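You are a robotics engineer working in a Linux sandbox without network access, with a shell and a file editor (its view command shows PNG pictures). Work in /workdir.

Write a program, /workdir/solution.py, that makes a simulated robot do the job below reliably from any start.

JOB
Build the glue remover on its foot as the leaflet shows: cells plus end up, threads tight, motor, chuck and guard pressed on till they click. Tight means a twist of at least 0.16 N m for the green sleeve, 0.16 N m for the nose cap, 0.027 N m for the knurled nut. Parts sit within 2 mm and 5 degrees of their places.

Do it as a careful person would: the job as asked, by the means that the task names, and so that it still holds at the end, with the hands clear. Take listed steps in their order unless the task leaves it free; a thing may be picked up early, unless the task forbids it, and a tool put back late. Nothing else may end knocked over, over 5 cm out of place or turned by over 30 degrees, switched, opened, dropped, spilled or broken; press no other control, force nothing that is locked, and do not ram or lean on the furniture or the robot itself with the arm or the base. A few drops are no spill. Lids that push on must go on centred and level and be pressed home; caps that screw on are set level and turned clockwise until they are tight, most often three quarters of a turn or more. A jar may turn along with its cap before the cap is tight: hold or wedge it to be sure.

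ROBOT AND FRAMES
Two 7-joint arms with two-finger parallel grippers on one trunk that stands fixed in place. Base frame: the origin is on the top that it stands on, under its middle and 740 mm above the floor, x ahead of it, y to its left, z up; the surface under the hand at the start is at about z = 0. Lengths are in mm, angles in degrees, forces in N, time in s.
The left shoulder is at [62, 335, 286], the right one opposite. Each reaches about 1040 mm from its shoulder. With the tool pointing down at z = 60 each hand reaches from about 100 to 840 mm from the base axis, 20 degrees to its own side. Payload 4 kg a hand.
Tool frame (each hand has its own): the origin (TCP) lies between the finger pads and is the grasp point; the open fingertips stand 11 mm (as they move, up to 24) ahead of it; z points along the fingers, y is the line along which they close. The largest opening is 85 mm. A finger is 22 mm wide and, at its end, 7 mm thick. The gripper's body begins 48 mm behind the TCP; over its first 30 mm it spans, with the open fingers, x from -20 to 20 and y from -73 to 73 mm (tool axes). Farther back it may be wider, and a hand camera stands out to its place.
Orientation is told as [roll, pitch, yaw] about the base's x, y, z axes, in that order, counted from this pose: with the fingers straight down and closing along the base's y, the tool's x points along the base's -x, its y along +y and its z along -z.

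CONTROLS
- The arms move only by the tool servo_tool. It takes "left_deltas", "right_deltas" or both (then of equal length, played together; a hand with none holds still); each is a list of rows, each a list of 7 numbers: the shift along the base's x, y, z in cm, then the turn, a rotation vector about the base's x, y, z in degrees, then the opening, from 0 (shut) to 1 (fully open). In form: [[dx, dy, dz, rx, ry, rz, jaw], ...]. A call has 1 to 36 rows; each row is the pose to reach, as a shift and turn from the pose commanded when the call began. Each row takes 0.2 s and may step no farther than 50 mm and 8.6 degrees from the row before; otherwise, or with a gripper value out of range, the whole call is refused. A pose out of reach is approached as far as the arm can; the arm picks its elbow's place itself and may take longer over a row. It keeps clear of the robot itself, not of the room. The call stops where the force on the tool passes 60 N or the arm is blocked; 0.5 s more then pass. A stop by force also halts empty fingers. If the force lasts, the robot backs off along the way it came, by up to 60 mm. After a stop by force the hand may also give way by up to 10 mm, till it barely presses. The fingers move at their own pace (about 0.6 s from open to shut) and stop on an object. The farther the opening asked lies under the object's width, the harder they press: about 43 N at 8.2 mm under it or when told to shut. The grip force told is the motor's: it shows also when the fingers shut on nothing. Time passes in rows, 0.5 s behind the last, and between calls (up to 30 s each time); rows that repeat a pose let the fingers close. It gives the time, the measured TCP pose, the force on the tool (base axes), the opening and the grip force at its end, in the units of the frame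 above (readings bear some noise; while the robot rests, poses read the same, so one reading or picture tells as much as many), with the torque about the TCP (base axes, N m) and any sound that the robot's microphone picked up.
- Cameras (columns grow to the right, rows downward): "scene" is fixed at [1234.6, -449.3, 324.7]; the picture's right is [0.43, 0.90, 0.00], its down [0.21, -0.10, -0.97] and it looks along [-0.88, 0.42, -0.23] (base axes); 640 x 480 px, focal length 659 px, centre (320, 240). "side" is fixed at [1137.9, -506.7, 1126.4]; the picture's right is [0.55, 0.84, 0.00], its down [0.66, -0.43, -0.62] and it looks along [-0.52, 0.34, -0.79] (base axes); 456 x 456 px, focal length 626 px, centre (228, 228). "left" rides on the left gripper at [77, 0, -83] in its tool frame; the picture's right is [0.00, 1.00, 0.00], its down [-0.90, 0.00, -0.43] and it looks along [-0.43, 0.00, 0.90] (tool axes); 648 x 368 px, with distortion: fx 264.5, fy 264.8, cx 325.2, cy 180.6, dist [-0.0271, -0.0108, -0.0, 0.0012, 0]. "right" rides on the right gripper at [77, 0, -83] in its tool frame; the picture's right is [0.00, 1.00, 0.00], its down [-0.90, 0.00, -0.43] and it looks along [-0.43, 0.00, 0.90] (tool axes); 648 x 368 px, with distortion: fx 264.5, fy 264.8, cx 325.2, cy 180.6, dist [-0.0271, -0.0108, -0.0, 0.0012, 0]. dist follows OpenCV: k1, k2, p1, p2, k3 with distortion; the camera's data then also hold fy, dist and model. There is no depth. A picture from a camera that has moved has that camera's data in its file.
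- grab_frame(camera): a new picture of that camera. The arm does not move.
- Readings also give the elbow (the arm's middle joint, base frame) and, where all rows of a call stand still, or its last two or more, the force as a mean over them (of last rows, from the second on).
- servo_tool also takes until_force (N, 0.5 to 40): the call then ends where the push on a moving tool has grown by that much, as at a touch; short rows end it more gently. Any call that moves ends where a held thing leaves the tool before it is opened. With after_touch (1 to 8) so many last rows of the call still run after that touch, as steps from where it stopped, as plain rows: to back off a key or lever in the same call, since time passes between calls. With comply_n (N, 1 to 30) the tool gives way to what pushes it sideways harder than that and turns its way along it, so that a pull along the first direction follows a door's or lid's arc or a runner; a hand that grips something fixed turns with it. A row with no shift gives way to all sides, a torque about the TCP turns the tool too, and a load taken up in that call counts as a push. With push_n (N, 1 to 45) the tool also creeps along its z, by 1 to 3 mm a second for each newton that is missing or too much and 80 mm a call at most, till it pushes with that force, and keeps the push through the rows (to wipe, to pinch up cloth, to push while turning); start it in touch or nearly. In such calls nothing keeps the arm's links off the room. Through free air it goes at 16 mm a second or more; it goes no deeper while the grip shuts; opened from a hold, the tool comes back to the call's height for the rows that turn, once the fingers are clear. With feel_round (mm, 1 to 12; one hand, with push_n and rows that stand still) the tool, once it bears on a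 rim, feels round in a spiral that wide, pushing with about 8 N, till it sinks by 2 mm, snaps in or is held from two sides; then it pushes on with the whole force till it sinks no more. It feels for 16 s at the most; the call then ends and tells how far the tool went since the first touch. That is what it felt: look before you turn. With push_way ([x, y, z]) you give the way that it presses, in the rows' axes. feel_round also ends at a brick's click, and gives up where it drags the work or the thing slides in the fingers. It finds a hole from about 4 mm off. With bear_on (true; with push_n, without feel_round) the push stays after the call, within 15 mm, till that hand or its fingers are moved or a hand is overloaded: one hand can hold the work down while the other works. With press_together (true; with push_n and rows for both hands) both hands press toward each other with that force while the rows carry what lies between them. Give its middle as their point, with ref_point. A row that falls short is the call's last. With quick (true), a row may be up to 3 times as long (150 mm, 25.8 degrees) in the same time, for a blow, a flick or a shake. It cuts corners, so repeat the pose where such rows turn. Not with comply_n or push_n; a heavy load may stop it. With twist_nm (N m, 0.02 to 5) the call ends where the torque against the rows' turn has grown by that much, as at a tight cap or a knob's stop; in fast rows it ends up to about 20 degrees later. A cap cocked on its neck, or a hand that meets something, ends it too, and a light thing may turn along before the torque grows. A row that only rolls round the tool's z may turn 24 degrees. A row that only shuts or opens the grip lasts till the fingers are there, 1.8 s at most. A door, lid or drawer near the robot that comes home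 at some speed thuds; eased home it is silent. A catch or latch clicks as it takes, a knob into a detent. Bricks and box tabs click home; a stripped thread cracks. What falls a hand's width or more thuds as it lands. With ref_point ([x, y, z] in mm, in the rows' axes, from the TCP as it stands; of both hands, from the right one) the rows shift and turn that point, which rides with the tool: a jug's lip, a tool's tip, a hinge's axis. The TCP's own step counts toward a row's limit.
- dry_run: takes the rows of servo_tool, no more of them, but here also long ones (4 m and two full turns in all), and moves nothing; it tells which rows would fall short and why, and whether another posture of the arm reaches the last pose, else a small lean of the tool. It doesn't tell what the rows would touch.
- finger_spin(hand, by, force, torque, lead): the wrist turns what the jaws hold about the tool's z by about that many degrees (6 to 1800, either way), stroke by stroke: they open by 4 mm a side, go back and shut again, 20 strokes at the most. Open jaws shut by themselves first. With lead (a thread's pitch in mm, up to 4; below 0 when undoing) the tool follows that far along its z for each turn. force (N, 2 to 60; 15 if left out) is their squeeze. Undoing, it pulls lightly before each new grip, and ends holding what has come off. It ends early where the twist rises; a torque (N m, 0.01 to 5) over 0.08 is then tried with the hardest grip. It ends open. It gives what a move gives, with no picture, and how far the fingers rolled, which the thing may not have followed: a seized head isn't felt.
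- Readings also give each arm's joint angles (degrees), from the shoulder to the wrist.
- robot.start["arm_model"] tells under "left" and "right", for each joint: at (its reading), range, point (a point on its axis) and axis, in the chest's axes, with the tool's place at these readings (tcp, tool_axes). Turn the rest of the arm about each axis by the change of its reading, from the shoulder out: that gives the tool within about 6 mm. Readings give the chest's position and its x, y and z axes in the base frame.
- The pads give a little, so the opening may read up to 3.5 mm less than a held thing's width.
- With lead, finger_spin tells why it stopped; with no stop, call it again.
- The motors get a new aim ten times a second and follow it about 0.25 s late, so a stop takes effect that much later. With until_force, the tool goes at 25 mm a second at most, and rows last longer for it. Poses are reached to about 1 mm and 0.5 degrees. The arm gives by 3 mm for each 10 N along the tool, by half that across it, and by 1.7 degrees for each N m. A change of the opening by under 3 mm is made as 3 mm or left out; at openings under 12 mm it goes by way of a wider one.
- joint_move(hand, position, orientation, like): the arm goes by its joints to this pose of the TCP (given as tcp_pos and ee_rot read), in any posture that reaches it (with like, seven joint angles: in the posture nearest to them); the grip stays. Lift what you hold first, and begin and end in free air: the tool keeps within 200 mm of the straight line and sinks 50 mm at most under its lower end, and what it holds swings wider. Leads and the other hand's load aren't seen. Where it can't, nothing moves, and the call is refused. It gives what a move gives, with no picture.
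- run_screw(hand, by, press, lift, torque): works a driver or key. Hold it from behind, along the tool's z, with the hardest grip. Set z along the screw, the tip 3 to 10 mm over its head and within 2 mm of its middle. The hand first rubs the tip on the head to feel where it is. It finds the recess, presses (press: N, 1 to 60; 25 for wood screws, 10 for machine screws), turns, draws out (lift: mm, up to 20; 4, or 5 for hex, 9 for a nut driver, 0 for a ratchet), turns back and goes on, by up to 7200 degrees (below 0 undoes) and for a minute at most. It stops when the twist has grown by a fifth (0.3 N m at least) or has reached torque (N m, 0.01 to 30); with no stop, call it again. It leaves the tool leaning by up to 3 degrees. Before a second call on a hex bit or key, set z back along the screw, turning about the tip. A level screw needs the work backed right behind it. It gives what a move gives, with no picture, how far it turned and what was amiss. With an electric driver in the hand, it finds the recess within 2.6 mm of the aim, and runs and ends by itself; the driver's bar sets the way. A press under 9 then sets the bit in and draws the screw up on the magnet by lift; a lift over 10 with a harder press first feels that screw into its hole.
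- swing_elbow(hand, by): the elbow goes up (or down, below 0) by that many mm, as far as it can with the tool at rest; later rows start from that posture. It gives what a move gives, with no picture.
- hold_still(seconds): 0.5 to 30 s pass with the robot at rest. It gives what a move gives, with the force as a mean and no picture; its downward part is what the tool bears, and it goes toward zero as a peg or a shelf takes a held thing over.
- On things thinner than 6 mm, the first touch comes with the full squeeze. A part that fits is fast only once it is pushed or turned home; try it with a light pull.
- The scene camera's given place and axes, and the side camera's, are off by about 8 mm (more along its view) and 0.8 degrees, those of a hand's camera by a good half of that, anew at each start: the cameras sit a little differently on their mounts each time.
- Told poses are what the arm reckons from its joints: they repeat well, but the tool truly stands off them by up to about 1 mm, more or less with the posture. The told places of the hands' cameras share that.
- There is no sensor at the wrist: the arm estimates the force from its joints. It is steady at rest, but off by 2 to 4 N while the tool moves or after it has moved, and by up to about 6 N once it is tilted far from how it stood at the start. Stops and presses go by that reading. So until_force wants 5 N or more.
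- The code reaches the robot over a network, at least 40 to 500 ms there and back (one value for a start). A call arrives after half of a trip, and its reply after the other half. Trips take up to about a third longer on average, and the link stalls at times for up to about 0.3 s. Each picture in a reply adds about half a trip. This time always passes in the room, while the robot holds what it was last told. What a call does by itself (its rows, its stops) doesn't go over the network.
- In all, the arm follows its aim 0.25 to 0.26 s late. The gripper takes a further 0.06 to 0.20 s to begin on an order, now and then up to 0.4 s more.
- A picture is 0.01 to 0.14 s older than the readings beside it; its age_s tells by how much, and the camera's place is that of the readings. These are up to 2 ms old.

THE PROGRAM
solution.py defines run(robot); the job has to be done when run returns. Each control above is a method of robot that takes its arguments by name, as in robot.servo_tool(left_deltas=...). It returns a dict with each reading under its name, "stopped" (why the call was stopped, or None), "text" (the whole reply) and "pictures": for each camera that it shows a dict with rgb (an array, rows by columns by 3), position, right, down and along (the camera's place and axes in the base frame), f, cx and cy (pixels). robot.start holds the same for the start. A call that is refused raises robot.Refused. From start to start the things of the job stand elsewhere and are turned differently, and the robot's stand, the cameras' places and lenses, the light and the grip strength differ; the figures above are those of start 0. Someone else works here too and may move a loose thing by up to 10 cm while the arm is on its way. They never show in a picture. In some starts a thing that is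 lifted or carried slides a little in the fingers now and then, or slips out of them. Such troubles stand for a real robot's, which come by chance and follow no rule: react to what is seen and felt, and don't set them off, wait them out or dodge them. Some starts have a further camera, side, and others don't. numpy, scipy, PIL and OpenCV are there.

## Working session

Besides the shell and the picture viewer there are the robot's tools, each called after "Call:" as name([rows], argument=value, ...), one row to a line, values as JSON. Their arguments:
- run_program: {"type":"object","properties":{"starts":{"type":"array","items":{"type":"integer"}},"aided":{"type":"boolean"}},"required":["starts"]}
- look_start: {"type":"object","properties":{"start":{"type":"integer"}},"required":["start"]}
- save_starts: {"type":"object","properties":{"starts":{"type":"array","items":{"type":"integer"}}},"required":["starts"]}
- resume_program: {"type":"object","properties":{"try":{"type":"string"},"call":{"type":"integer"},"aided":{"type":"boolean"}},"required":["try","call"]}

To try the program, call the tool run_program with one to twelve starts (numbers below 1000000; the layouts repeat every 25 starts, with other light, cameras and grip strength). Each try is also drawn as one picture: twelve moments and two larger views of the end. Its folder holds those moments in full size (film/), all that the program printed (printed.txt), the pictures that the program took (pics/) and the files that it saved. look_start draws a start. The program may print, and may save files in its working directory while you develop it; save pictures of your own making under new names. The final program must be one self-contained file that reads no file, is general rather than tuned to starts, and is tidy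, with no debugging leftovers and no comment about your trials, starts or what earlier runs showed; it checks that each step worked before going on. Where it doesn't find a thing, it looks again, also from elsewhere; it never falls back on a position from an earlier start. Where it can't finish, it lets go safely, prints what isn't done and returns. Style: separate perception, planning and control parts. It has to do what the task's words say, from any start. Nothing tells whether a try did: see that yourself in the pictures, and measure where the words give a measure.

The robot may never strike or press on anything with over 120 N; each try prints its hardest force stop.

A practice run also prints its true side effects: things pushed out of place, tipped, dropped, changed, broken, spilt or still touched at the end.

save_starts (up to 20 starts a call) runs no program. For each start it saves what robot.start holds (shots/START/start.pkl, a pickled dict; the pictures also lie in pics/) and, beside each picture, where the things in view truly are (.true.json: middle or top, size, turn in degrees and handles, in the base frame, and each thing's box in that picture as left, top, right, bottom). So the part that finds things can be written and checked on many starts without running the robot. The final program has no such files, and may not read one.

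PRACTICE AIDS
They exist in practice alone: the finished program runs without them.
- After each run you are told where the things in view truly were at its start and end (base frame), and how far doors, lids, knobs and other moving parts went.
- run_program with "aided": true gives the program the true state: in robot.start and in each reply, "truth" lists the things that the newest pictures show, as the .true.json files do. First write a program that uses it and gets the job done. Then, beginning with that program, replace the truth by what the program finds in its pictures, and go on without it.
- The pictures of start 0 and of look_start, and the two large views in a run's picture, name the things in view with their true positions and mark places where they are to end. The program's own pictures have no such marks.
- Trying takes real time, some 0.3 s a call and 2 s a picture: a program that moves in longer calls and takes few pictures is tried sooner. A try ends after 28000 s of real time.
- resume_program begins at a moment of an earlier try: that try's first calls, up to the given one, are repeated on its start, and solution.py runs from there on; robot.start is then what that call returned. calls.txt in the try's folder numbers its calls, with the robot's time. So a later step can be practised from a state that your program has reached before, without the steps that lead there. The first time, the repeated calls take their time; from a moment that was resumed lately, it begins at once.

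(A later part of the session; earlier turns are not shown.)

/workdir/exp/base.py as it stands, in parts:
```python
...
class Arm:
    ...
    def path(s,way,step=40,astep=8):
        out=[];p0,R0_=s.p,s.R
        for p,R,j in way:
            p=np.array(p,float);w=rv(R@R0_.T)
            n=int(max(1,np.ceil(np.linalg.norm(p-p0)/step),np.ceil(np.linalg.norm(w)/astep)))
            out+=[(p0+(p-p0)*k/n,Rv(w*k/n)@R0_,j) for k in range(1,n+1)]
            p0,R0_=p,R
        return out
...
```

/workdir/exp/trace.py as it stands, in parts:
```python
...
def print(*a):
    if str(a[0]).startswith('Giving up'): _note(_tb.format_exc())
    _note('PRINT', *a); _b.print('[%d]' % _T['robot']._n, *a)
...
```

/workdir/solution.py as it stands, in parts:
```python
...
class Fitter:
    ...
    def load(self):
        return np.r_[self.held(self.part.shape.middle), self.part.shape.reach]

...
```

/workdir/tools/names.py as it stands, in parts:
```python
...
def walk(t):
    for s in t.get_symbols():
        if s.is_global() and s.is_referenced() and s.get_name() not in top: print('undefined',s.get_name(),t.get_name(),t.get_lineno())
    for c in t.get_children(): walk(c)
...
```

```bash
cd /workdir && grep -n '#' solution.py | grep -v '# =====' | cut -c1-170; awk 'length>130' solution.py | wc -l; python3 - <<'E'
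import ast,re
src=open('solution.py').read();t=ast.parse(src)
names=[n.name for n in ast.walk(t) if isinstance(n,(ast.FunctionDef,ast.ClassDef))]+[x.id for n in t.body if isinstance(n,ast.Assign) for x in ast.walk(n.targets[0]) if isinstance(x,ast.Name)]
print('unused:',[n for n in set(names) if len(re.findall(r'\b'+n+r'\b',src))<2 and not n.startswith('__')])
E
```

```text
15:# Geometry
123:# Shapes of the things
314:# The things of the job: colours, sizes and how they fit together
317:# Each colour is a mix of rows: mean and spread of its tint (see tints_of) from the mat's, and share.
383:# The table top in the frame of the foot, which is bolted to it. Walls stand behind it and to its left.
386:# Heights of a part's bottom on its way home: it may first touch at entry, has found its way when it
387:# is under caught, can be let go at lodged, and ends at seat.
389:# Fingertips this far apart press on the part at this height.
391:# The thread's pitch, the squeeze and the torque (N m) to turn it with, and the fingertips' height on the part.
392:# Tightening takes the loose stack under the part along by its play, an angle.
396:# A part's slope is the angle between its axis and the vertical.
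452:# The parts in the order of the leaflet's steps.
476:# Perception: pictures, and fitting shapes to them
825:# Perception: searching the table for things
1094:# Perception: what is known of the table
1152:    # ---- loose things
1328:    # ---- the foot and what is built on it
1369:# Planning: the arms' kinematics and what they have to keep clear of
1578:# Planning: where to look from
1619:# Planning: how to hold a part and where to take it
1622:# The tool's pose in the part's frame, the part's width between the pads, and a cost. by_touch tells
1623:# that the fingertips have to rest on something before they shut, and rolls, if given, the only turns
1624:# about the part's axis at which the hold works. A skewed hold needs the fingers farther open by slack.
1626:# One carry. above and over are the postures from which the hand goes straight down, at either end,
1627:# and opening gives the fingers' opening at either end.
1629:# An arm that could do a move: what it has to avoid, its present posture and what choosing it costs.
1805:                # The stack tips across the line of the cells, so that is where the pads have to stand.
1914:        # A part that rolls moves half as far as the fingertips, which therefore start a little behind it.
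1950:# Control: one arm with its hand and camera
1967:    GIVE = 0.55  # mm for each N on the tool
2095:# Control: both arms, getting about and looking
2140:    # ---- getting about
2193:    # ---- looking
2381:# Control: taking, placing and fastening parts
2387:    # How the aim at a seat changes from try to try: a keyed part is turned, any other is shifted.
2516:                    # The stack rocks as it is let go; it settles between the pads before they open wide.
2546:                # The camera can't tell how far a rod has slid out of the fingers, but the early touch does.
2726:# The job
2776:    # ---- moving parts
2843:    # ---- checking and fastening
2958:    except Exception as error:  # whatever went wrong, the hand has to let go safely
1
unused: []
```

```bash
cd /workdir && K=1 python3 tools/endcheck.py 073 175:400,-35 && cmp solution.py keep/solution_run73.py
```

```text
(no output)
```

View /workdir/v/a.png

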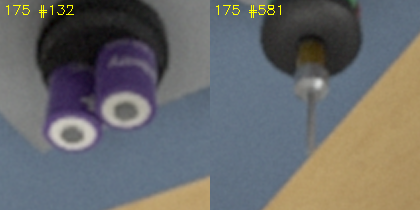

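Call:
run_program(starts=[184,185,186,187,188,189,190,191,192,193,194,195], aided=false)

```text
start 184: the program ran to its end; ended at 1877 s after 686 calls; force stops 0; side effects: none; picture: runs/074_start184/film.png
truly, at the start (base frame, mm): purple cell middle [661.0, -37.0, 18.0], turned 170.0 degrees; purple cell middle [781.0, 226.0, 18.0], turned -28.0 degrees; contact bridge middle [642.0, -148.0, 8.0], turned -34.0 degrees; round board middle [437.0, 36.0, 27.0], turned 170.0 degrees; motor cup middle [788.0, 62.0, 8.0], turned 46.0 degrees; steel rod middle [280.0, 64.0, 28.0], turned 170.0 degrees; silver motor middle [768.0, -114.0, 14.0], turned 84.0 degrees; green sleeve middle [682.0, 176.0, 23.0], turned -67.0 degrees; nose cap middle [491.0, 275.0, 10.0], turned -39.0 degrees; brass chuck middle [653.0, 82.0, 6.0], turned 74.0 degrees; knurled nut middle [555.0, -65.0, 6.0], turned -1.0 degrees; rod guard middle [539.0, -21.0, 10.0], turned -85.0 degrees; leaflet middle [654.0, -319.0, 133.0], turned 176.0 degrees; parts block middle [363.0, 50.0, 13.0], turned 170.0 degrees
truly, at the end (base frame, mm): purple cell middle [590.0, 35.0, 36.0], turned -147.0 degrees; purple cell middle [610.0, 35.0, 36.0], turned -40.0 degrees; contact bridge middle [600.0, 35.0, 57.0], turned 1.0 degrees; round board middle [600.0, 35.0, 59.0], turned -179.0 degrees; motor cup middle [600.0, 35.0, 66.0], turned 0.0 degrees; silver motor middle [600.0, 35.0, 95.0], turned -164.0 degrees; green sleeve middle [600.0, 35.0, 61.0], turned 151.0 degrees; nose cap middle [600.0, 35.0, 104.0], turned -15.0 degrees; brass chuck middle [600.0, 35.0, 126.0], turned 114.0 degrees; knurled nut middle [600.0, 35.0, 136.0], turned -21.0 degrees;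 rod guard middle [600.0, 35.0, 145.0], turned 59.0 degrees
The glue remover is built.

start 185: the program ran to its end; ended at 1670 s after 649 calls; force stops 0; side effects: none; picture: runs/074_start185/film.png
truly, at the start (base frame, mm): purple cell middle [338.0, -199.0, 18.0], turned -133.0 degrees; purple cell middle [270.0, 14.0, 18.0], turned -51.0 degrees; contact bridge middle [181.0, -6.0, 8.0], turned 38.0 degrees; round board middle [610.0, -75.0, 27.0], turned 0.0 degrees; motor cup middle [361.0, 16.0, 8.0], turned -105.0 degrees; steel rod middle [770.0, -74.0, 28.0], turned 0.0 degrees; silver motor middle [589.0, 50.0, 14.0], turned 106.0 degrees; green sleeve middle [424.0, 103.0, 23.0], turned -67.0 degrees; nose cap middle [668.0, 42.0, 10.0], turned 88.0 degrees; brass chuck middle [773.0, -12.0, 6.0], turned -83.0 degrees; knurled nut middle [500.0, -148.0, 6.0], turned -47.0 degrees; rod guard middle [614.0, -208.0, 10.0], turned -151.0 degrees; leaflet middle [547.0, 292.0, 133.0], turned 0.0 degrees; parts block middle [685.0, -75.0, 13.0], turned 0.0 degrees
truly, at the end (base frame, mm): purple cell middle [490.0, -35.0, 36.0], turned -104.0 degrees; purple cell middle [510.0, -35.0, 36.0], turned -71.0 degrees; contact bridge middle [500.0, -35.0, 57.0], turned -1.0 degrees; round board middle [500.0, -35.0, 59.0], turned -1.0 degrees; motor cup middle [500.0, -35.0, 66.0], turned 180.0 degrees; silver motor middle [500.0, -35.0, 95.0], turned 176.0 degrees; green sleeve middle [500.0, -35.0, 61.0], turned 19.0 degrees; nose cap middle [500.0, -35.0, 104.0], turned 106.0 degrees; brass chuck middle [500.0, -35.0, 126.0], turned 127.0 degrees; knurled nut middle [500.0, -35.0, 136.0], turned -79.0 degrees; rod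 guard middle [500.0, -35.0, 145.0], turned -150.0 degrees
Setback: the right arm was stopped on its way: stopped (right hand): the held thing left the tool; the commanded pose is now the measured one
While putting a part away: the first cell slipped out of the fingers
Setback: the brass chuck slipped out of the fingers
The glue remover is built.

start 186: the program ran to its end; ended at 1808 s after 656 calls; force stops 0; side effects: none; picture: runs/074_start186/film.png
truly, at the start (base frame, mm): purple cell middle [320.0, -50.0, 18.0], turned -79.0 degrees; purple cell middle [219.0, -190.0, 18.0], turned -114.0 degrees; contact bridge middle [454.0, -132.0, 8.0], turned 110.0 degrees; round board middle [506.0, -47.0, 27.0], turned 1.0 degrees; motor cup middle [228.0, -2.0, 8.0], turned -6.0 degrees; steel rod middle [666.0, -42.0, 28.0], turned 1.0 degrees; silver motor middle [359.0, -92.0, 14.0], turned 1.0 degrees; green sleeve middle [314.0, -209.0, 23.0], turned -4.0 degrees; nose cap middle [507.0, -242.0, 10.0], turned 21.0 degrees; brass chuck middle [751.0, -34.0, 6.0], turned -48.0 degrees; knurled nut middle [360.0, 35.0, 6.0], turned 11.0 degrees; rod guard middle [742.0, -101.0, 10.0], turned -176.0 degrees; leaflet middle [415.0, 225.0, 133.0], turned 19.0 degrees; parts block middle [581.0, -45.0, 13.0], turned 1.0 degrees
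truly, at the end (base frame, mm): purple cell middle [410.0, -35.0, 36.0], turned -80.0 degrees; purple cell middle [390.0, -35.0, 36.0], turned -180.0 degrees; contact bridge middle [400.0, -35.0, 57.0], turned -179.0 degrees; round board middle [400.0, -35.0, 59.0], turned 3.0 degrees; motor cup middle [400.0, -35.0, 66.0], turned 2.0 degrees; silver motor middle [400.0, -35.0, 95.0], turned -46.0 degrees; green sleeve middle [400.0, -35.0, 61.0], turned 150.0 degrees; nose cap middle [400.0, -35.0, 104.0], turned 51.0 degrees; brass chuck middle [400.0, -35.0, 126.0], turned -106.0 degrees; knurled nut middle [400.0, -35.0, 136.0], turned -42.0 degrees; rod guard middle [400.0, -35.0, 145.0], turned -149.0 degrees
Setback: the motor doesn't sit right
The glue remover is built.

start 187: the program ran to its end; ended at 1611 s after 560 calls; force stops 0; side effects: none; picture: runs/074_start187/film.png
truly, at the start (base frame, mm): purple cell middle [274.0, 46.0, 18.0], turned -103.0 degrees; purple cell middle [282.0, 121.0, 18.0], turned 146.0 degrees; contact bridge middle [390.0, 125.0, 8.0], turned -29.0 degrees; round board middle [591.0, -203.0, 27.0], turned 30.0 degrees; motor cup middle [375.0, -74.0, 8.0], turned -138.0 degrees; steel rod middle [730.0, -123.0, 28.0], turned 30.0 degrees; silver motor middle [425.0, 15.0, 14.0], turned -93.0 degrees; green sleeve middle [282.0, -134.0, 23.0], turned -36.0 degrees; nose cap middle [416.0, -170.0, 10.0], turned 116.0 degrees; brass chuck middle [605.0, -247.0, 6.0], turned -141.0 degrees; knurled nut middle [739.0, 81.0, 6.0], turned 129.0 degrees; rod guard middle [600.0, -4.0, 10.0], turned -164.0 degrees; leaflet middle [455.0, 317.0, 133.0], turned 3.0 degrees; parts block middle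 [656.0, -165.0, 13.0], turned 30.0 degrees
truly, at the end (base frame, mm): purple cell middle [491.0, -35.0, 36.0], turned -139.0 degrees; purple cell middle [510.0, -35.0, 36.0], turned 96.0 degrees; contact bridge middle [500.0, -35.0, 57.0], turned 0.0 degrees; round board middle [500.0, -34.0, 59.0], turned 1.0 degrees; motor cup middle [500.0, -35.0, 66.0], turned -178.0 degrees; silver motor middle [500.0, -35.0, 95.0], turned -175.0 degrees; green sleeve middle [500.0, -35.0, 61.0], turned 120.0 degrees; nose cap middle [500.0, -35.0, 104.0], turned 109.0 degrees; brass chuck middle [500.0, -35.0, 126.0], turned 109.0 degrees; knurled nut middle [500.0, -35.0, 136.0], turned 85.0 degrees; rod guard middle [500.0, -35.0, 145.0], turned -150.0 degrees
The glue remover is built.

start 188: the program ran to its end; ended at 1942 s after 679 calls; force stops 0; side effects: none; picture: runs/074_start188/film.png
truly, at the start (base frame, mm): purple cell middle [477.0, 24.0, 18.0], turned -143.0 degrees; purple cell middle [341.0, -25.0, 18.0], turned -139.0 degrees; contact bridge middle [332.0, -203.0, 8.0], turned -151.0 degrees; round board middle [644.0, -70.0, 27.0], turned 5.0 degrees; motor cup middle [106.0, 4.0, 8.0], turned 46.0 degrees; steel rod middle [803.0, -56.0, 28.0], turned 5.0 degrees; silver motor middle [619.0, 55.0, 14.0], turned -151.0 degrees; green sleeve middle [374.0, 63.0, 23.0], turned 151.0 degrees; nose cap middle [682.0, -206.0, 10.0], turned 87.0 degrees; brass chuck middle [462.0, -115.0, 6.0], turned 57.0 degrees; knurled nut middle [543.0, -53.0, 20.0], turned 92.0 degrees; rod guard middle [706.0, 35.0, 10.0], turned 39.0 degrees; leaflet middle [459.0, 281.0, 133.0], turned -6.0 degrees; parts block middle [718.0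, -64.0, 13.0], turned 5.0 degrees
truly, at the end (base frame, mm): purple cell middle [490.0, -35.0, 36.0], turned -139.0 degrees; purple cell middle [510.0, -35.0, 36.0], turned -126.0 degrees; contact bridge middle [500.0, -35.0, 57.0], turned 179.0 degrees; round board middle [501.0, -35.0, 59.0], turned -1.0 degrees; motor cup middle [500.0, -34.0, 66.0], turned 0.0 degrees; silver motor middle [500.0, -34.0, 95.0], turned 173.0 degrees; green sleeve middle [500.0, -35.0, 61.0], turned -59.0 degrees; nose cap middle [500.0, -35.0, 104.0], turned 92.0 degrees; brass chuck middle [500.0, -34.0, 126.0], turned -117.0 degrees; knurled nut middle [500.0, -34.0, 136.0], turned 30.0 degrees; rod guard middle [500.0, -35.0, 145.0], turned 95.0 degrees
The glue remover is built.

start 189: the program ran to its end; ended at 1484 s after 575 calls; force stops 0; side effects: none; picture: runs/074_start189/film.png
truly, at the start (base frame, mm): purple cell middle [410.0, -31.0, 18.0], turned -153.0 degrees; purple cell middle [143.0, -78.0, 18.0], turned -68.0 degrees; contact bridge middle [222.0, 2.0, 8.0], turned -49.0 degrees; round board middle [621.0, -92.0, 27.0], turned -10.0 degrees; motor cup middle [443.0, 116.0, 8.0], turned -101.0 degrees; steel rod middle [779.0, -118.0, 28.0], turned -10.0 degrees; silver motor middle [536.0, -223.0, 14.0], turned -75.0 degrees; green sleeve middle [535.0, 52.0, 23.0], turned -80.0 degrees; nose cap middle [530.0, -129.0, 10.0], turned 79.0 degrees; brass chuck middle [426.0, 40.0, 6.0], turned -35.0 degrees; knurled nut middle [432.0, -88.0, 6.0], turned 79.0 degrees; rod guard middle [642.0, 36.0, 10.0], turned -90.0 degrees; leaflet middle [492.0, 296.0, 133.0], turned 1.0 degrees; parts block middle [695.0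, -104.0, 13.0], turned -10.0 degrees
truly, at the end (base frame, mm): purple cell middle [490.0, -35.0, 36.0], turned -156.0 degrees; purple cell middle [510.0, -35.0, 36.0], turned -66.0 degrees; contact bridge middle [500.0, -35.0, 57.0], turned 1.0 degrees; round board middle [500.0, -35.0, 59.0], turned 3.0 degrees; motor cup middle [500.0, -35.0, 66.0], turned -178.0 degrees; silver motor middle [500.0, -35.0, 95.0], turned 175.0 degrees; green sleeve middle [500.0, -35.0, 61.0], turned -117.0 degrees; nose cap middle [500.0, -35.0, 104.0], turned 87.0 degrees; brass chuck middle [500.0, -35.0, 126.0], turned 123.0 degrees; knurled nut middle [500.0, -35.0, 136.0], turned -2.0 degrees; rod guard middle [500.0, -35.0, 145.0], turned -146.0 degrees
The glue remover is built.

start 190: the program ran to its end; ended at 1742 s after 665 calls; force stops 0; side effects: none; picture: runs/074_start190/film.png
truly, at the start (base frame, mm): purple cell middle [559.0, -28.0, 18.0], turned -101.0 degrees; purple cell middle [837.0, -28.0, 18.0], turned -89.0 degrees; contact bridge middle [788.0, -7.0, 8.0], turned 176.0 degrees; round board middle [490.0, 75.0, 27.0], turned 180.0 degrees; motor cup middle [573.0, 155.0, 8.0], turned 23.0 degrees; steel rod middle [330.0, 74.0, 28.0], turned 180.0 degrees; silver motor middle [621.0, -34.0, 14.0], turned -38.0 degrees; green sleeve middle [942.0, 144.0, 23.0], turned 164.0 degrees; nose cap middle [398.0, -12.0, 10.0], turned -35.0 degrees; brass chuck middle [459.0, -50.0, 6.0], turned -4.0 degrees; knurled nut middle [573.0, 81.0, 7.0], turned -1.0 degrees; rod guard middle [555.0, 258.0, 10.0], turned -68.0 degrees; leaflet middle [580.0, -211.0, 133.0], turned 180.0 degrees; parts block middle [415.0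, 75.0, 13.0], turned 180.0 degrees
truly, at the end (base frame, mm): purple cell middle [590.0, 35.0, 36.0], turned -107.0 degrees; purple cell middle [610.0, 35.0, 36.0], turned -118.0 degrees; contact bridge middle [600.0, 35.0, 57.0], turned 180.0 degrees; round board middle [601.0, 35.0, 59.0], turned -179.0 degrees; motor cup middle [601.0, 35.0, 66.0], turned 0.0 degrees; silver motor middle [600.0, 35.0, 95.0], turned 162.0 degrees; green sleeve middle [600.0, 35.0, 61.0], turned -150.0 degrees; nose cap middle [600.0, 35.0, 104.0], turned -67.0 degrees; brass chuck middle [600.0, 35.0, 126.0], turned 140.0 degrees; knurled nut middle [600.0, 35.0, 136.0], turned 158.0 degrees; rod guard middle [600.0, 35.0, 145.0], turned 60.0 degrees
Setback: the fingers shut to 0.0 mm on the knurled nut
The glue remover is built.

start 191: the program ran to its end; ended at 1818 s after 650 calls; force stops 0; side effects: none; picture: runs/074_start191/film.png
truly, at the start (base frame, mm): purple cell middle [495.0, -125.0, 18.0], turned -62.0 degrees; purple cell middle [394.0, 130.0, 18.0], turned 180.0 degrees; contact bridge middle [184.0, -167.0, 8.0], turned 98.0 degrees; round board middle [606.0, -153.0, 27.0], turned 20.0 degrees; motor cup middle [291.0, -136.0, 8.0], turned 169.0 degrees; steel rod middle [756.0, -99.0, 28.0], turned 20.0 degrees; silver motor middle [361.0, -76.0, 14.0], turned 22.0 degrees; green sleeve middle [330.0, 28.0, 23.0], turned -167.0 degrees; nose cap middle [724.0, 69.0, 10.0], turned 30.0 degrees; brass chuck middle [817.0, -12.0, 6.0], turned -94.0 degrees; knurled nut middle [590.0, 80.0, 6.0], turned 166.0 degrees; rod guard middle [600.0, -5.0, 10.0], turned -23.0 degrees; leaflet middle [503.0, 295.0, 133.0],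 turned -4.0 degrees; parts block middle [676.0, -128.0, 13.0], turned 20.0 degrees
truly, at the end (base frame, mm): purple cell middle [510.0, -35.0, 36.0], turned -35.0 degrees; purple cell middle [490.0, -35.0, 36.0], turned 164.0 degrees; contact bridge middle [500.0, -35.0, 57.0], turned 0.0 degrees; round board middle [500.0, -35.0, 59.0], turned 1.0 degrees; motor cup middle [500.0, -35.0, 66.0], turned -178.0 degrees; silver motor middle [500.0, -35.0, 95.0], turned 173.0 degrees; green sleeve middle [500.0, -35.0, 61.0], turned 151.0 degrees; nose cap middle [500.0, -35.0, 104.0], turned 51.0 degrees; brass chuck middle [500.0, -35.0, 126.0], turned -129.0 degrees; knurled nut middle [500.0, -35.0, 136.0], turned 105.0 degrees; rod guard middle [500.0, -35.0, 145.0], turned 60.0 degrees
Setback: the nose cap doesn't sit right
The glue remover is built.

start 192: the program ran to its end; ended at 1756 s after 722 calls; force stops 0; side effects: none; picture: runs/074_start192/film.png
truly, at the start (base frame, mm): purple cell middle [208.0, 100.0, 18.0], turned -40.0 degrees; purple cell middle [457.0, 114.0, 18.0], turned -133.0 degrees; contact bridge middle [413.0, -9.0, 8.0], turned -137.0 degrees; round board middle [205.0, -120.0, 27.0], turned -84.0 degrees; motor cup middle [36.0, 175.0, 8.0], turned -90.0 degrees; steel rod middle [223.0, -279.0, 28.0], turned -84.0 degrees; silver motor middle [119.0, 85.0, 14.0], turned 72.0 degrees; green sleeve middle [214.0, 212.0, 23.0], turned -173.0 degrees; nose cap middle [349.0, 232.0, 10.0], turned 83.0 degrees; brass chuck middle [299.0, 129.0, 6.0], turned 138.0 degrees; knurled nut middle [312.0, 33.0, 6.0], turned 158.0 degrees; rod guard middle [371.0, -362.0, 10.0], turned 121.0 degrees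; leaflet middle [611.0, 81.0, 133.0], turned -92.0 degrees; parts block middle [213.0, -195.0, 13.0], turned -84.0 degrees
truly, at the end (base frame, mm): purple cell middle [265.0, -10.0, 36.0], turned -48.0 degrees; purple cell middle [265.0, 10.0, 36.0], turned 25.0 degrees; contact bridge middle [265.0, 0.0, 57.0], turned -87.0 degrees; motor cup middle [264.0, 0.0, 66.0], turned -85.0 degrees; silver motor middle [264.0, 0.0, 95.0], turned -59.0 degrees; green sleeve middle [265.0, 0.0, 61.0], turned -33.0 degrees; nose cap middle [265.0, 0.0, 104.0], turned 108.0 degrees; brass chuck middle [264.0, 0.0, 126.0], turned -59.0 degrees; knurled nut middle [264.0, 0.0, 136.0], turned 112.0 degrees; rod guard middle [265.0, 0.0, 145.0], turned -102.0 degrees
Setback: the right arm was stopped on its way: stopped (right hand): the held thing left the tool; the commanded pose is now the measured one
While putting a part away: the first cell slipped out of the fingers
Setback: the first cell slipped out of the fingers
The glue remover is built.

start 193: the program ran to its end; ended at 2067 s after 694 calls; force stops 0; side effects: none; picture: runs/074_start193/film.png
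truly, at the start (base frame, mm): purple cell middle [404.0, 207.0, 18.0], turned 30.0 degrees; purple cell middle [191.0, 342.0, 18.0], turned -94.0 degrees; contact bridge middle [457.0, 340.0, 8.0], turned -178.0 degrees; round board middle [262.0, 38.0, 27.0], turned -92.0 degrees; motor cup middle [284.0, 530.0, 8.0], turned -43.0 degrees; steel rod middle [259.0, -122.0, 28.0], turned -92.0 degrees; silver motor middle [427.0, -27.0, 14.0], turned 85.0 degrees; green sleeve middle [438.0, 103.0, 23.0], turned -114.0 degrees; nose cap middle [183.0, 168.0, 10.0], turned 142.0 degrees; brass chuck middle [215.0, -184.0, 6.0], turned -70.0 degrees; knurled nut middle [201.0, 50.0, 6.0], turned 140.0 degrees; rod guard middle [434.0, -110.0, 10.0], turned 142.0 degrees; leaflet middle [619.0, 252.0, 133.0], turned -92.0 degrees; parts block middle [260.0, -37.0, 13.0], turned -92.0 degrees
truly, at the end (base frame, mm): purple cell middle [315.0, 159.0, 36.0], turned 37.0 degrees; purple cell middle [315.0, 140.0, 36.0], turned -155.0 degrees; contact bridge middle [315.0, 150.0, 57.0], turned 91.0 degrees; round board middle [315.0, 150.0, 59.0], turned -88.0 degrees; motor cup middle [315.0, 150.0, 66.0], turned -88.0 degrees; silver motor middle [315.0, 150.0, 95.0], turned -95.0 degrees; green sleeve middle [315.0, 150.0, 61.0], turned -117.0 degrees; nose cap middle [315.0, 150.0, 104.0], turned 121.0 degrees; brass chuck middle [315.0, 150.0, 126.0], turned -142.0 degrees; knurled nut middle [315.0, 150.0, 136.0], turned 89.0 degrees; rod guard middle [315.0, 150.0, 145.0], turned -154.0 degrees
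Setback: the green sleeve has slid in the fingers and has to be taken anew
The glue remover is built.

start 194: the program ran to its end; ended at 1742 s after 630 calls; force stops 0; side effects: none; picture: runs/074_start194/film.png
truly, at the start (base frame, mm): purple cell middle [436.0, -122.0, 18.0], turned -60.0 degrees; purple cell middle [278.0, -17.0, 18.0], turned -2.0 degrees; contact bridge middle [287.0, 205.0, 8.0], turned -151.0 degrees; round board middle [511.0, -235.0, 27.0], turned 31.0 degrees; motor cup middle [363.0, -134.0, 8.0], turned 30.0 degrees; steel rod middle [647.0, -151.0, 28.0], turned 31.0 degrees; silver motor middle [459.0, 34.0, 14.0], turned 78.0 degrees; green sleeve middle [146.0, -54.0, 23.0], turned 54.0 degrees; nose cap middle [414.0, -43.0, 10.0], turned 71.0 degrees; brass chuck middle [473.0, -100.0, 6.0], turned -42.0 degrees; knurled nut middle [711.0, -164.0, 6.0], turned 19.0 degrees; rod guard middle [547.0, 56.0, 10.0], turned -38.0 degrees; leaflet middle [599.0, 283.0, 133.0], turned 10.0 degrees; parts block middle [575.0, -196.0, 13.0], turned 31.0 degrees
truly, at the end (base frame, mm): purple cell middle [510.0, -35.0, 36.0], turned -29.0 degrees; purple cell middle [491.0, -35.0, 36.0], turned -27.0 degrees; contact bridge middle [500.0, -35.0, 57.0], turned 180.0 degrees; round board middle [500.0, -34.0, 59.0], turned 0.0 degrees; motor cup middle [500.0, -34.0, 66.0], turned 0.0 degrees; silver motor middle [500.0, -34.0, 95.0], turned -108.0 degrees; green sleeve middle [500.0, -35.0, 61.0], turned 150.0 degrees; nose cap middle [500.0, -35.0, 104.0], turned 36.0 degrees; brass chuck middle [500.0, -34.0, 126.0], turned 55.0 degrees; knurled nut middle [500.0, -34.0, 136.0], turned -6.0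 degrees; rod guard middle [500.0, -35.0, 145.0], turned 58.0 degrees
The glue remover is built.

start 195: the program ran to its end; ended at 1851 s after 614 calls; force stops 0; side effects: none; picture: runs/074_start195/film.png
truly, at the start (base frame, mm): purple cell middle [625.0, -233.0, 18.0], turned -119.0 degrees; purple cell middle [497.0, 75.0, 18.0], turned 35.0 degrees; contact bridge middle [446.0, -137.0, 8.0], turned -67.0 degrees; round board middle [590.0, -67.0, 27.0], turned -1.0 degrees; motor cup middle [291.0, -7.0, 8.0], turned 15.0 degrees; steel rod middle [750.0, -69.0, 28.0], turned -1.0 degrees; silver motor middle [550.0, -186.0, 14.0], turned -110.0 degrees; green sleeve middle [236.0, 110.0, 23.0], turned 71.0 degrees; nose cap middle [331.0, 61.0, 10.0], turned -86.0 degrees; brass chuck middle [809.0, 80.0, 6.0], turned -5.0 degrees; knurled nut middle [537.0, 50.0, 6.0], turned -90.0 degrees; rod guard middle [846.0, 88.0, 10.0], turned -35.0 degrees; leaflet middle [440.0, 306.0, 133.0], turned 5.0 degrees; parts block middle [665.0, -68.0, 13.0], turned -1.0 degrees
truly, at the end (base frame, mm): purple cell middle [491.0, -35.0, 36.0], turned -87.0 degrees; purple cell middle [509.0, -35.0, 36.0], turned 41.0 degrees; contact bridge middle [500.0, -35.0, 57.0], turned -1.0 degrees; round board middle [500.0, -35.0, 59.0], turned 0.0 degrees; motor cup middle [500.0, -35.0, 66.0], turned -1.0 degrees; silver motor middle [500.0, -35.0, 95.0], turned 173.0 degrees; green sleeve middle [500.0, -35.0, 61.0], turned -59.0 degrees; nose cap middle [500.0, -35.0, 104.0], turned -88.0 degrees; brass chuck middle [500.0, -35.0, 126.0], turned 110.0 degrees; knurled nut middle [500.0, -35.0, 136.0], turned -114.0 degrees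; rod guard middle [500.0, -35.0, 145.0], turned 60.0 degrees
The glue remover is built.
```

```bash
cd /workdir && cmp solution.py keep/solution_run73.py; python3 tools/endcheck.py 074 184:600,35 185:500,-35 186:400,-35 187:500,-35 188:500,-35 189:500,-35 190:600,35 191:500,-35 192:265,0 193:315,150 194:500,-35 195:500,-35 && cp v/a.png v/b.png
python3 - <<'E'
import glob,json,os,cv2,numpy as np
d='runs/074_start192';x,y=265,0
C=[l.split() for l in open(d+'/calls.txt')];G=[int(c[0]) for c in C if c[-1]=='grab_frame'];kind={int(c[0]):c[-1] for c in C}
spins=[int(c[0]) for c in C if c[-1]=='finger_spin'];print(spins)
P=sorted((int(os.path.basename(f).split('_')[0]),f) for f in glob.glob(d+'/pics/*.json'));P=[f for n,f in P if n]
T=[]
for g,f in zip(G,P):
    c=json.load(open(f));v=np.array([x,y,60.])-c['position'];w=v@c['along'];u=np.array([c['cx']+c['f']*(v@c['right'])/w,c['cy']+c['f']*(v@c['down'])/w])
    if 190<g<spins[0] and kind[g-1]=='joint_move' and 120<w<230 and abs(u[0]-325)<40 and abs(u[1]-180)<60:
        k=105/(34*c['f']/w);t=cv2.warpAffine(cv2.imread(f[:-4]+'png'),np.array([[k,0,105-k*u[0]],[0,k,105-k*u[1]]]),(210,210),flags=cv2.INTER_CUBIC)
        t=(255*(t/255)**.75).astype(np.uint8);cv2.putText(t,f'#{g}',(3,14),0,.45,(0,255,255),1);T.append(t)
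T=T[-12:];T+=[T[0]*0]*(-len(T)%6)
cv2.imwrite('v/a.png',np.vstack([np.hstack(T[i:i+6]) for i in range(0,len(T),6)]))
E
python3 -c "import json;print(json.load(open('/workdir/tools/feet.json'))['17'])"; grep -h "calibrate ->" runs/0{53_start117,59_start142,64_start167}/trace.txt | cut -c1-200
```

```text
[434, 435, 436, 437, 487, 488, 489, 490, 647, 648, 649, 650]
[260.6, 9.3, -90.6]
  15     62 < calibrate -> None mount (-4.3, -2.9, -6.5) [-0.42, 0.36, -0.34] foot (265.2, -0.7, 0.3)/ax[0.0, 0.0, 1.0]/y-89.7 [12.7s]
 220    519       < calibrate -> None mount (-0.3, 0.3, 6.8) [-0.49, 0.21, 0.41] foot (264.5, -0.6, 0.3)/ax[0.0, 0.0, 1.0]/y-90.2 [17.5s]
  13     56 < calibrate -> True mount (-0.2, -2.7, -1.6) [-0.48, 0.13, -0.05] foot (265.0, -0.5, 0.3)/ax[0.0, 0.0, 1.0]/y-89.7 [10.4s]
  13     54 < calibrate -> True mount (2.3, 0.1, 3.3) [-0.22, 0.2, 0.05] foot (264.5, -0.4, 0.3)/ax[0.0, 0.0, 1.0]/y-90.0 [9.0s]
 260    647       < calibrate -> True mount (2.9, -0.9, -8.9) [-0.08, 0.2, 0.1] foot (265.1, 0.2, 0.3)/ax[0.0, 0.0, 1.0]/y-89.9 [10.9s]
```

View /workdir/v/b.png

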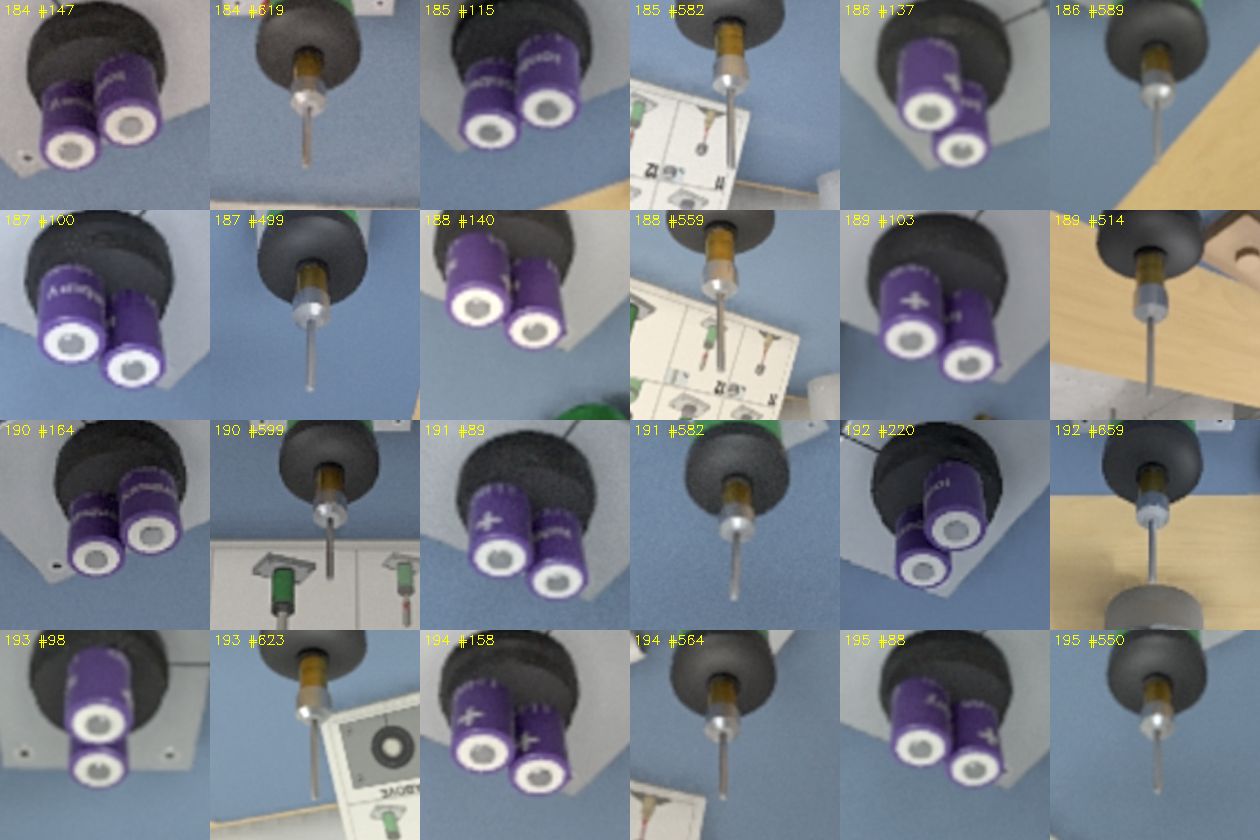

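View /workdir/v/a.png

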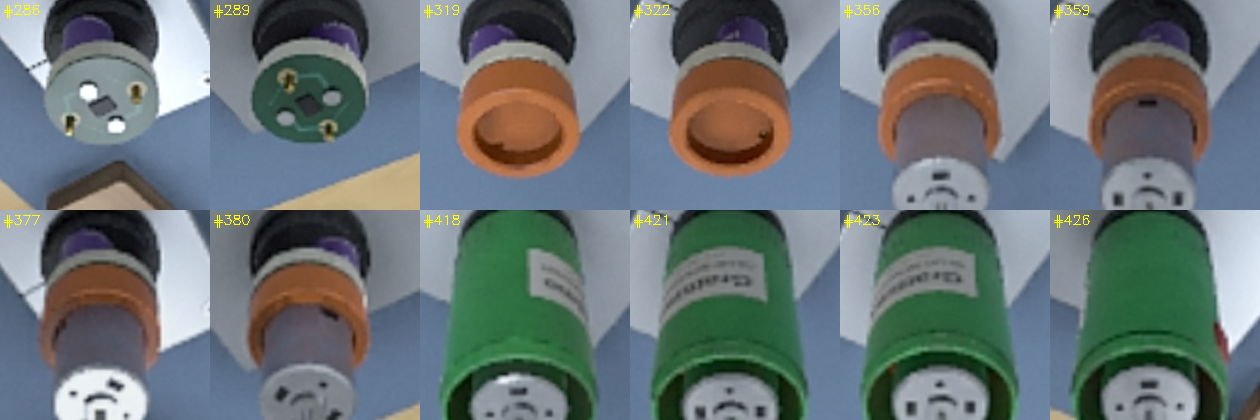

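```bash
cd /workdir && cmp solution.py keep/solution_run73.py && cmp solution.py runs/074_start195/solution.py && echo "final = tested" && cat runs/07[34]_start*/printed.txt | grep -c "slipped out"
```

```text
final = tested
9
```

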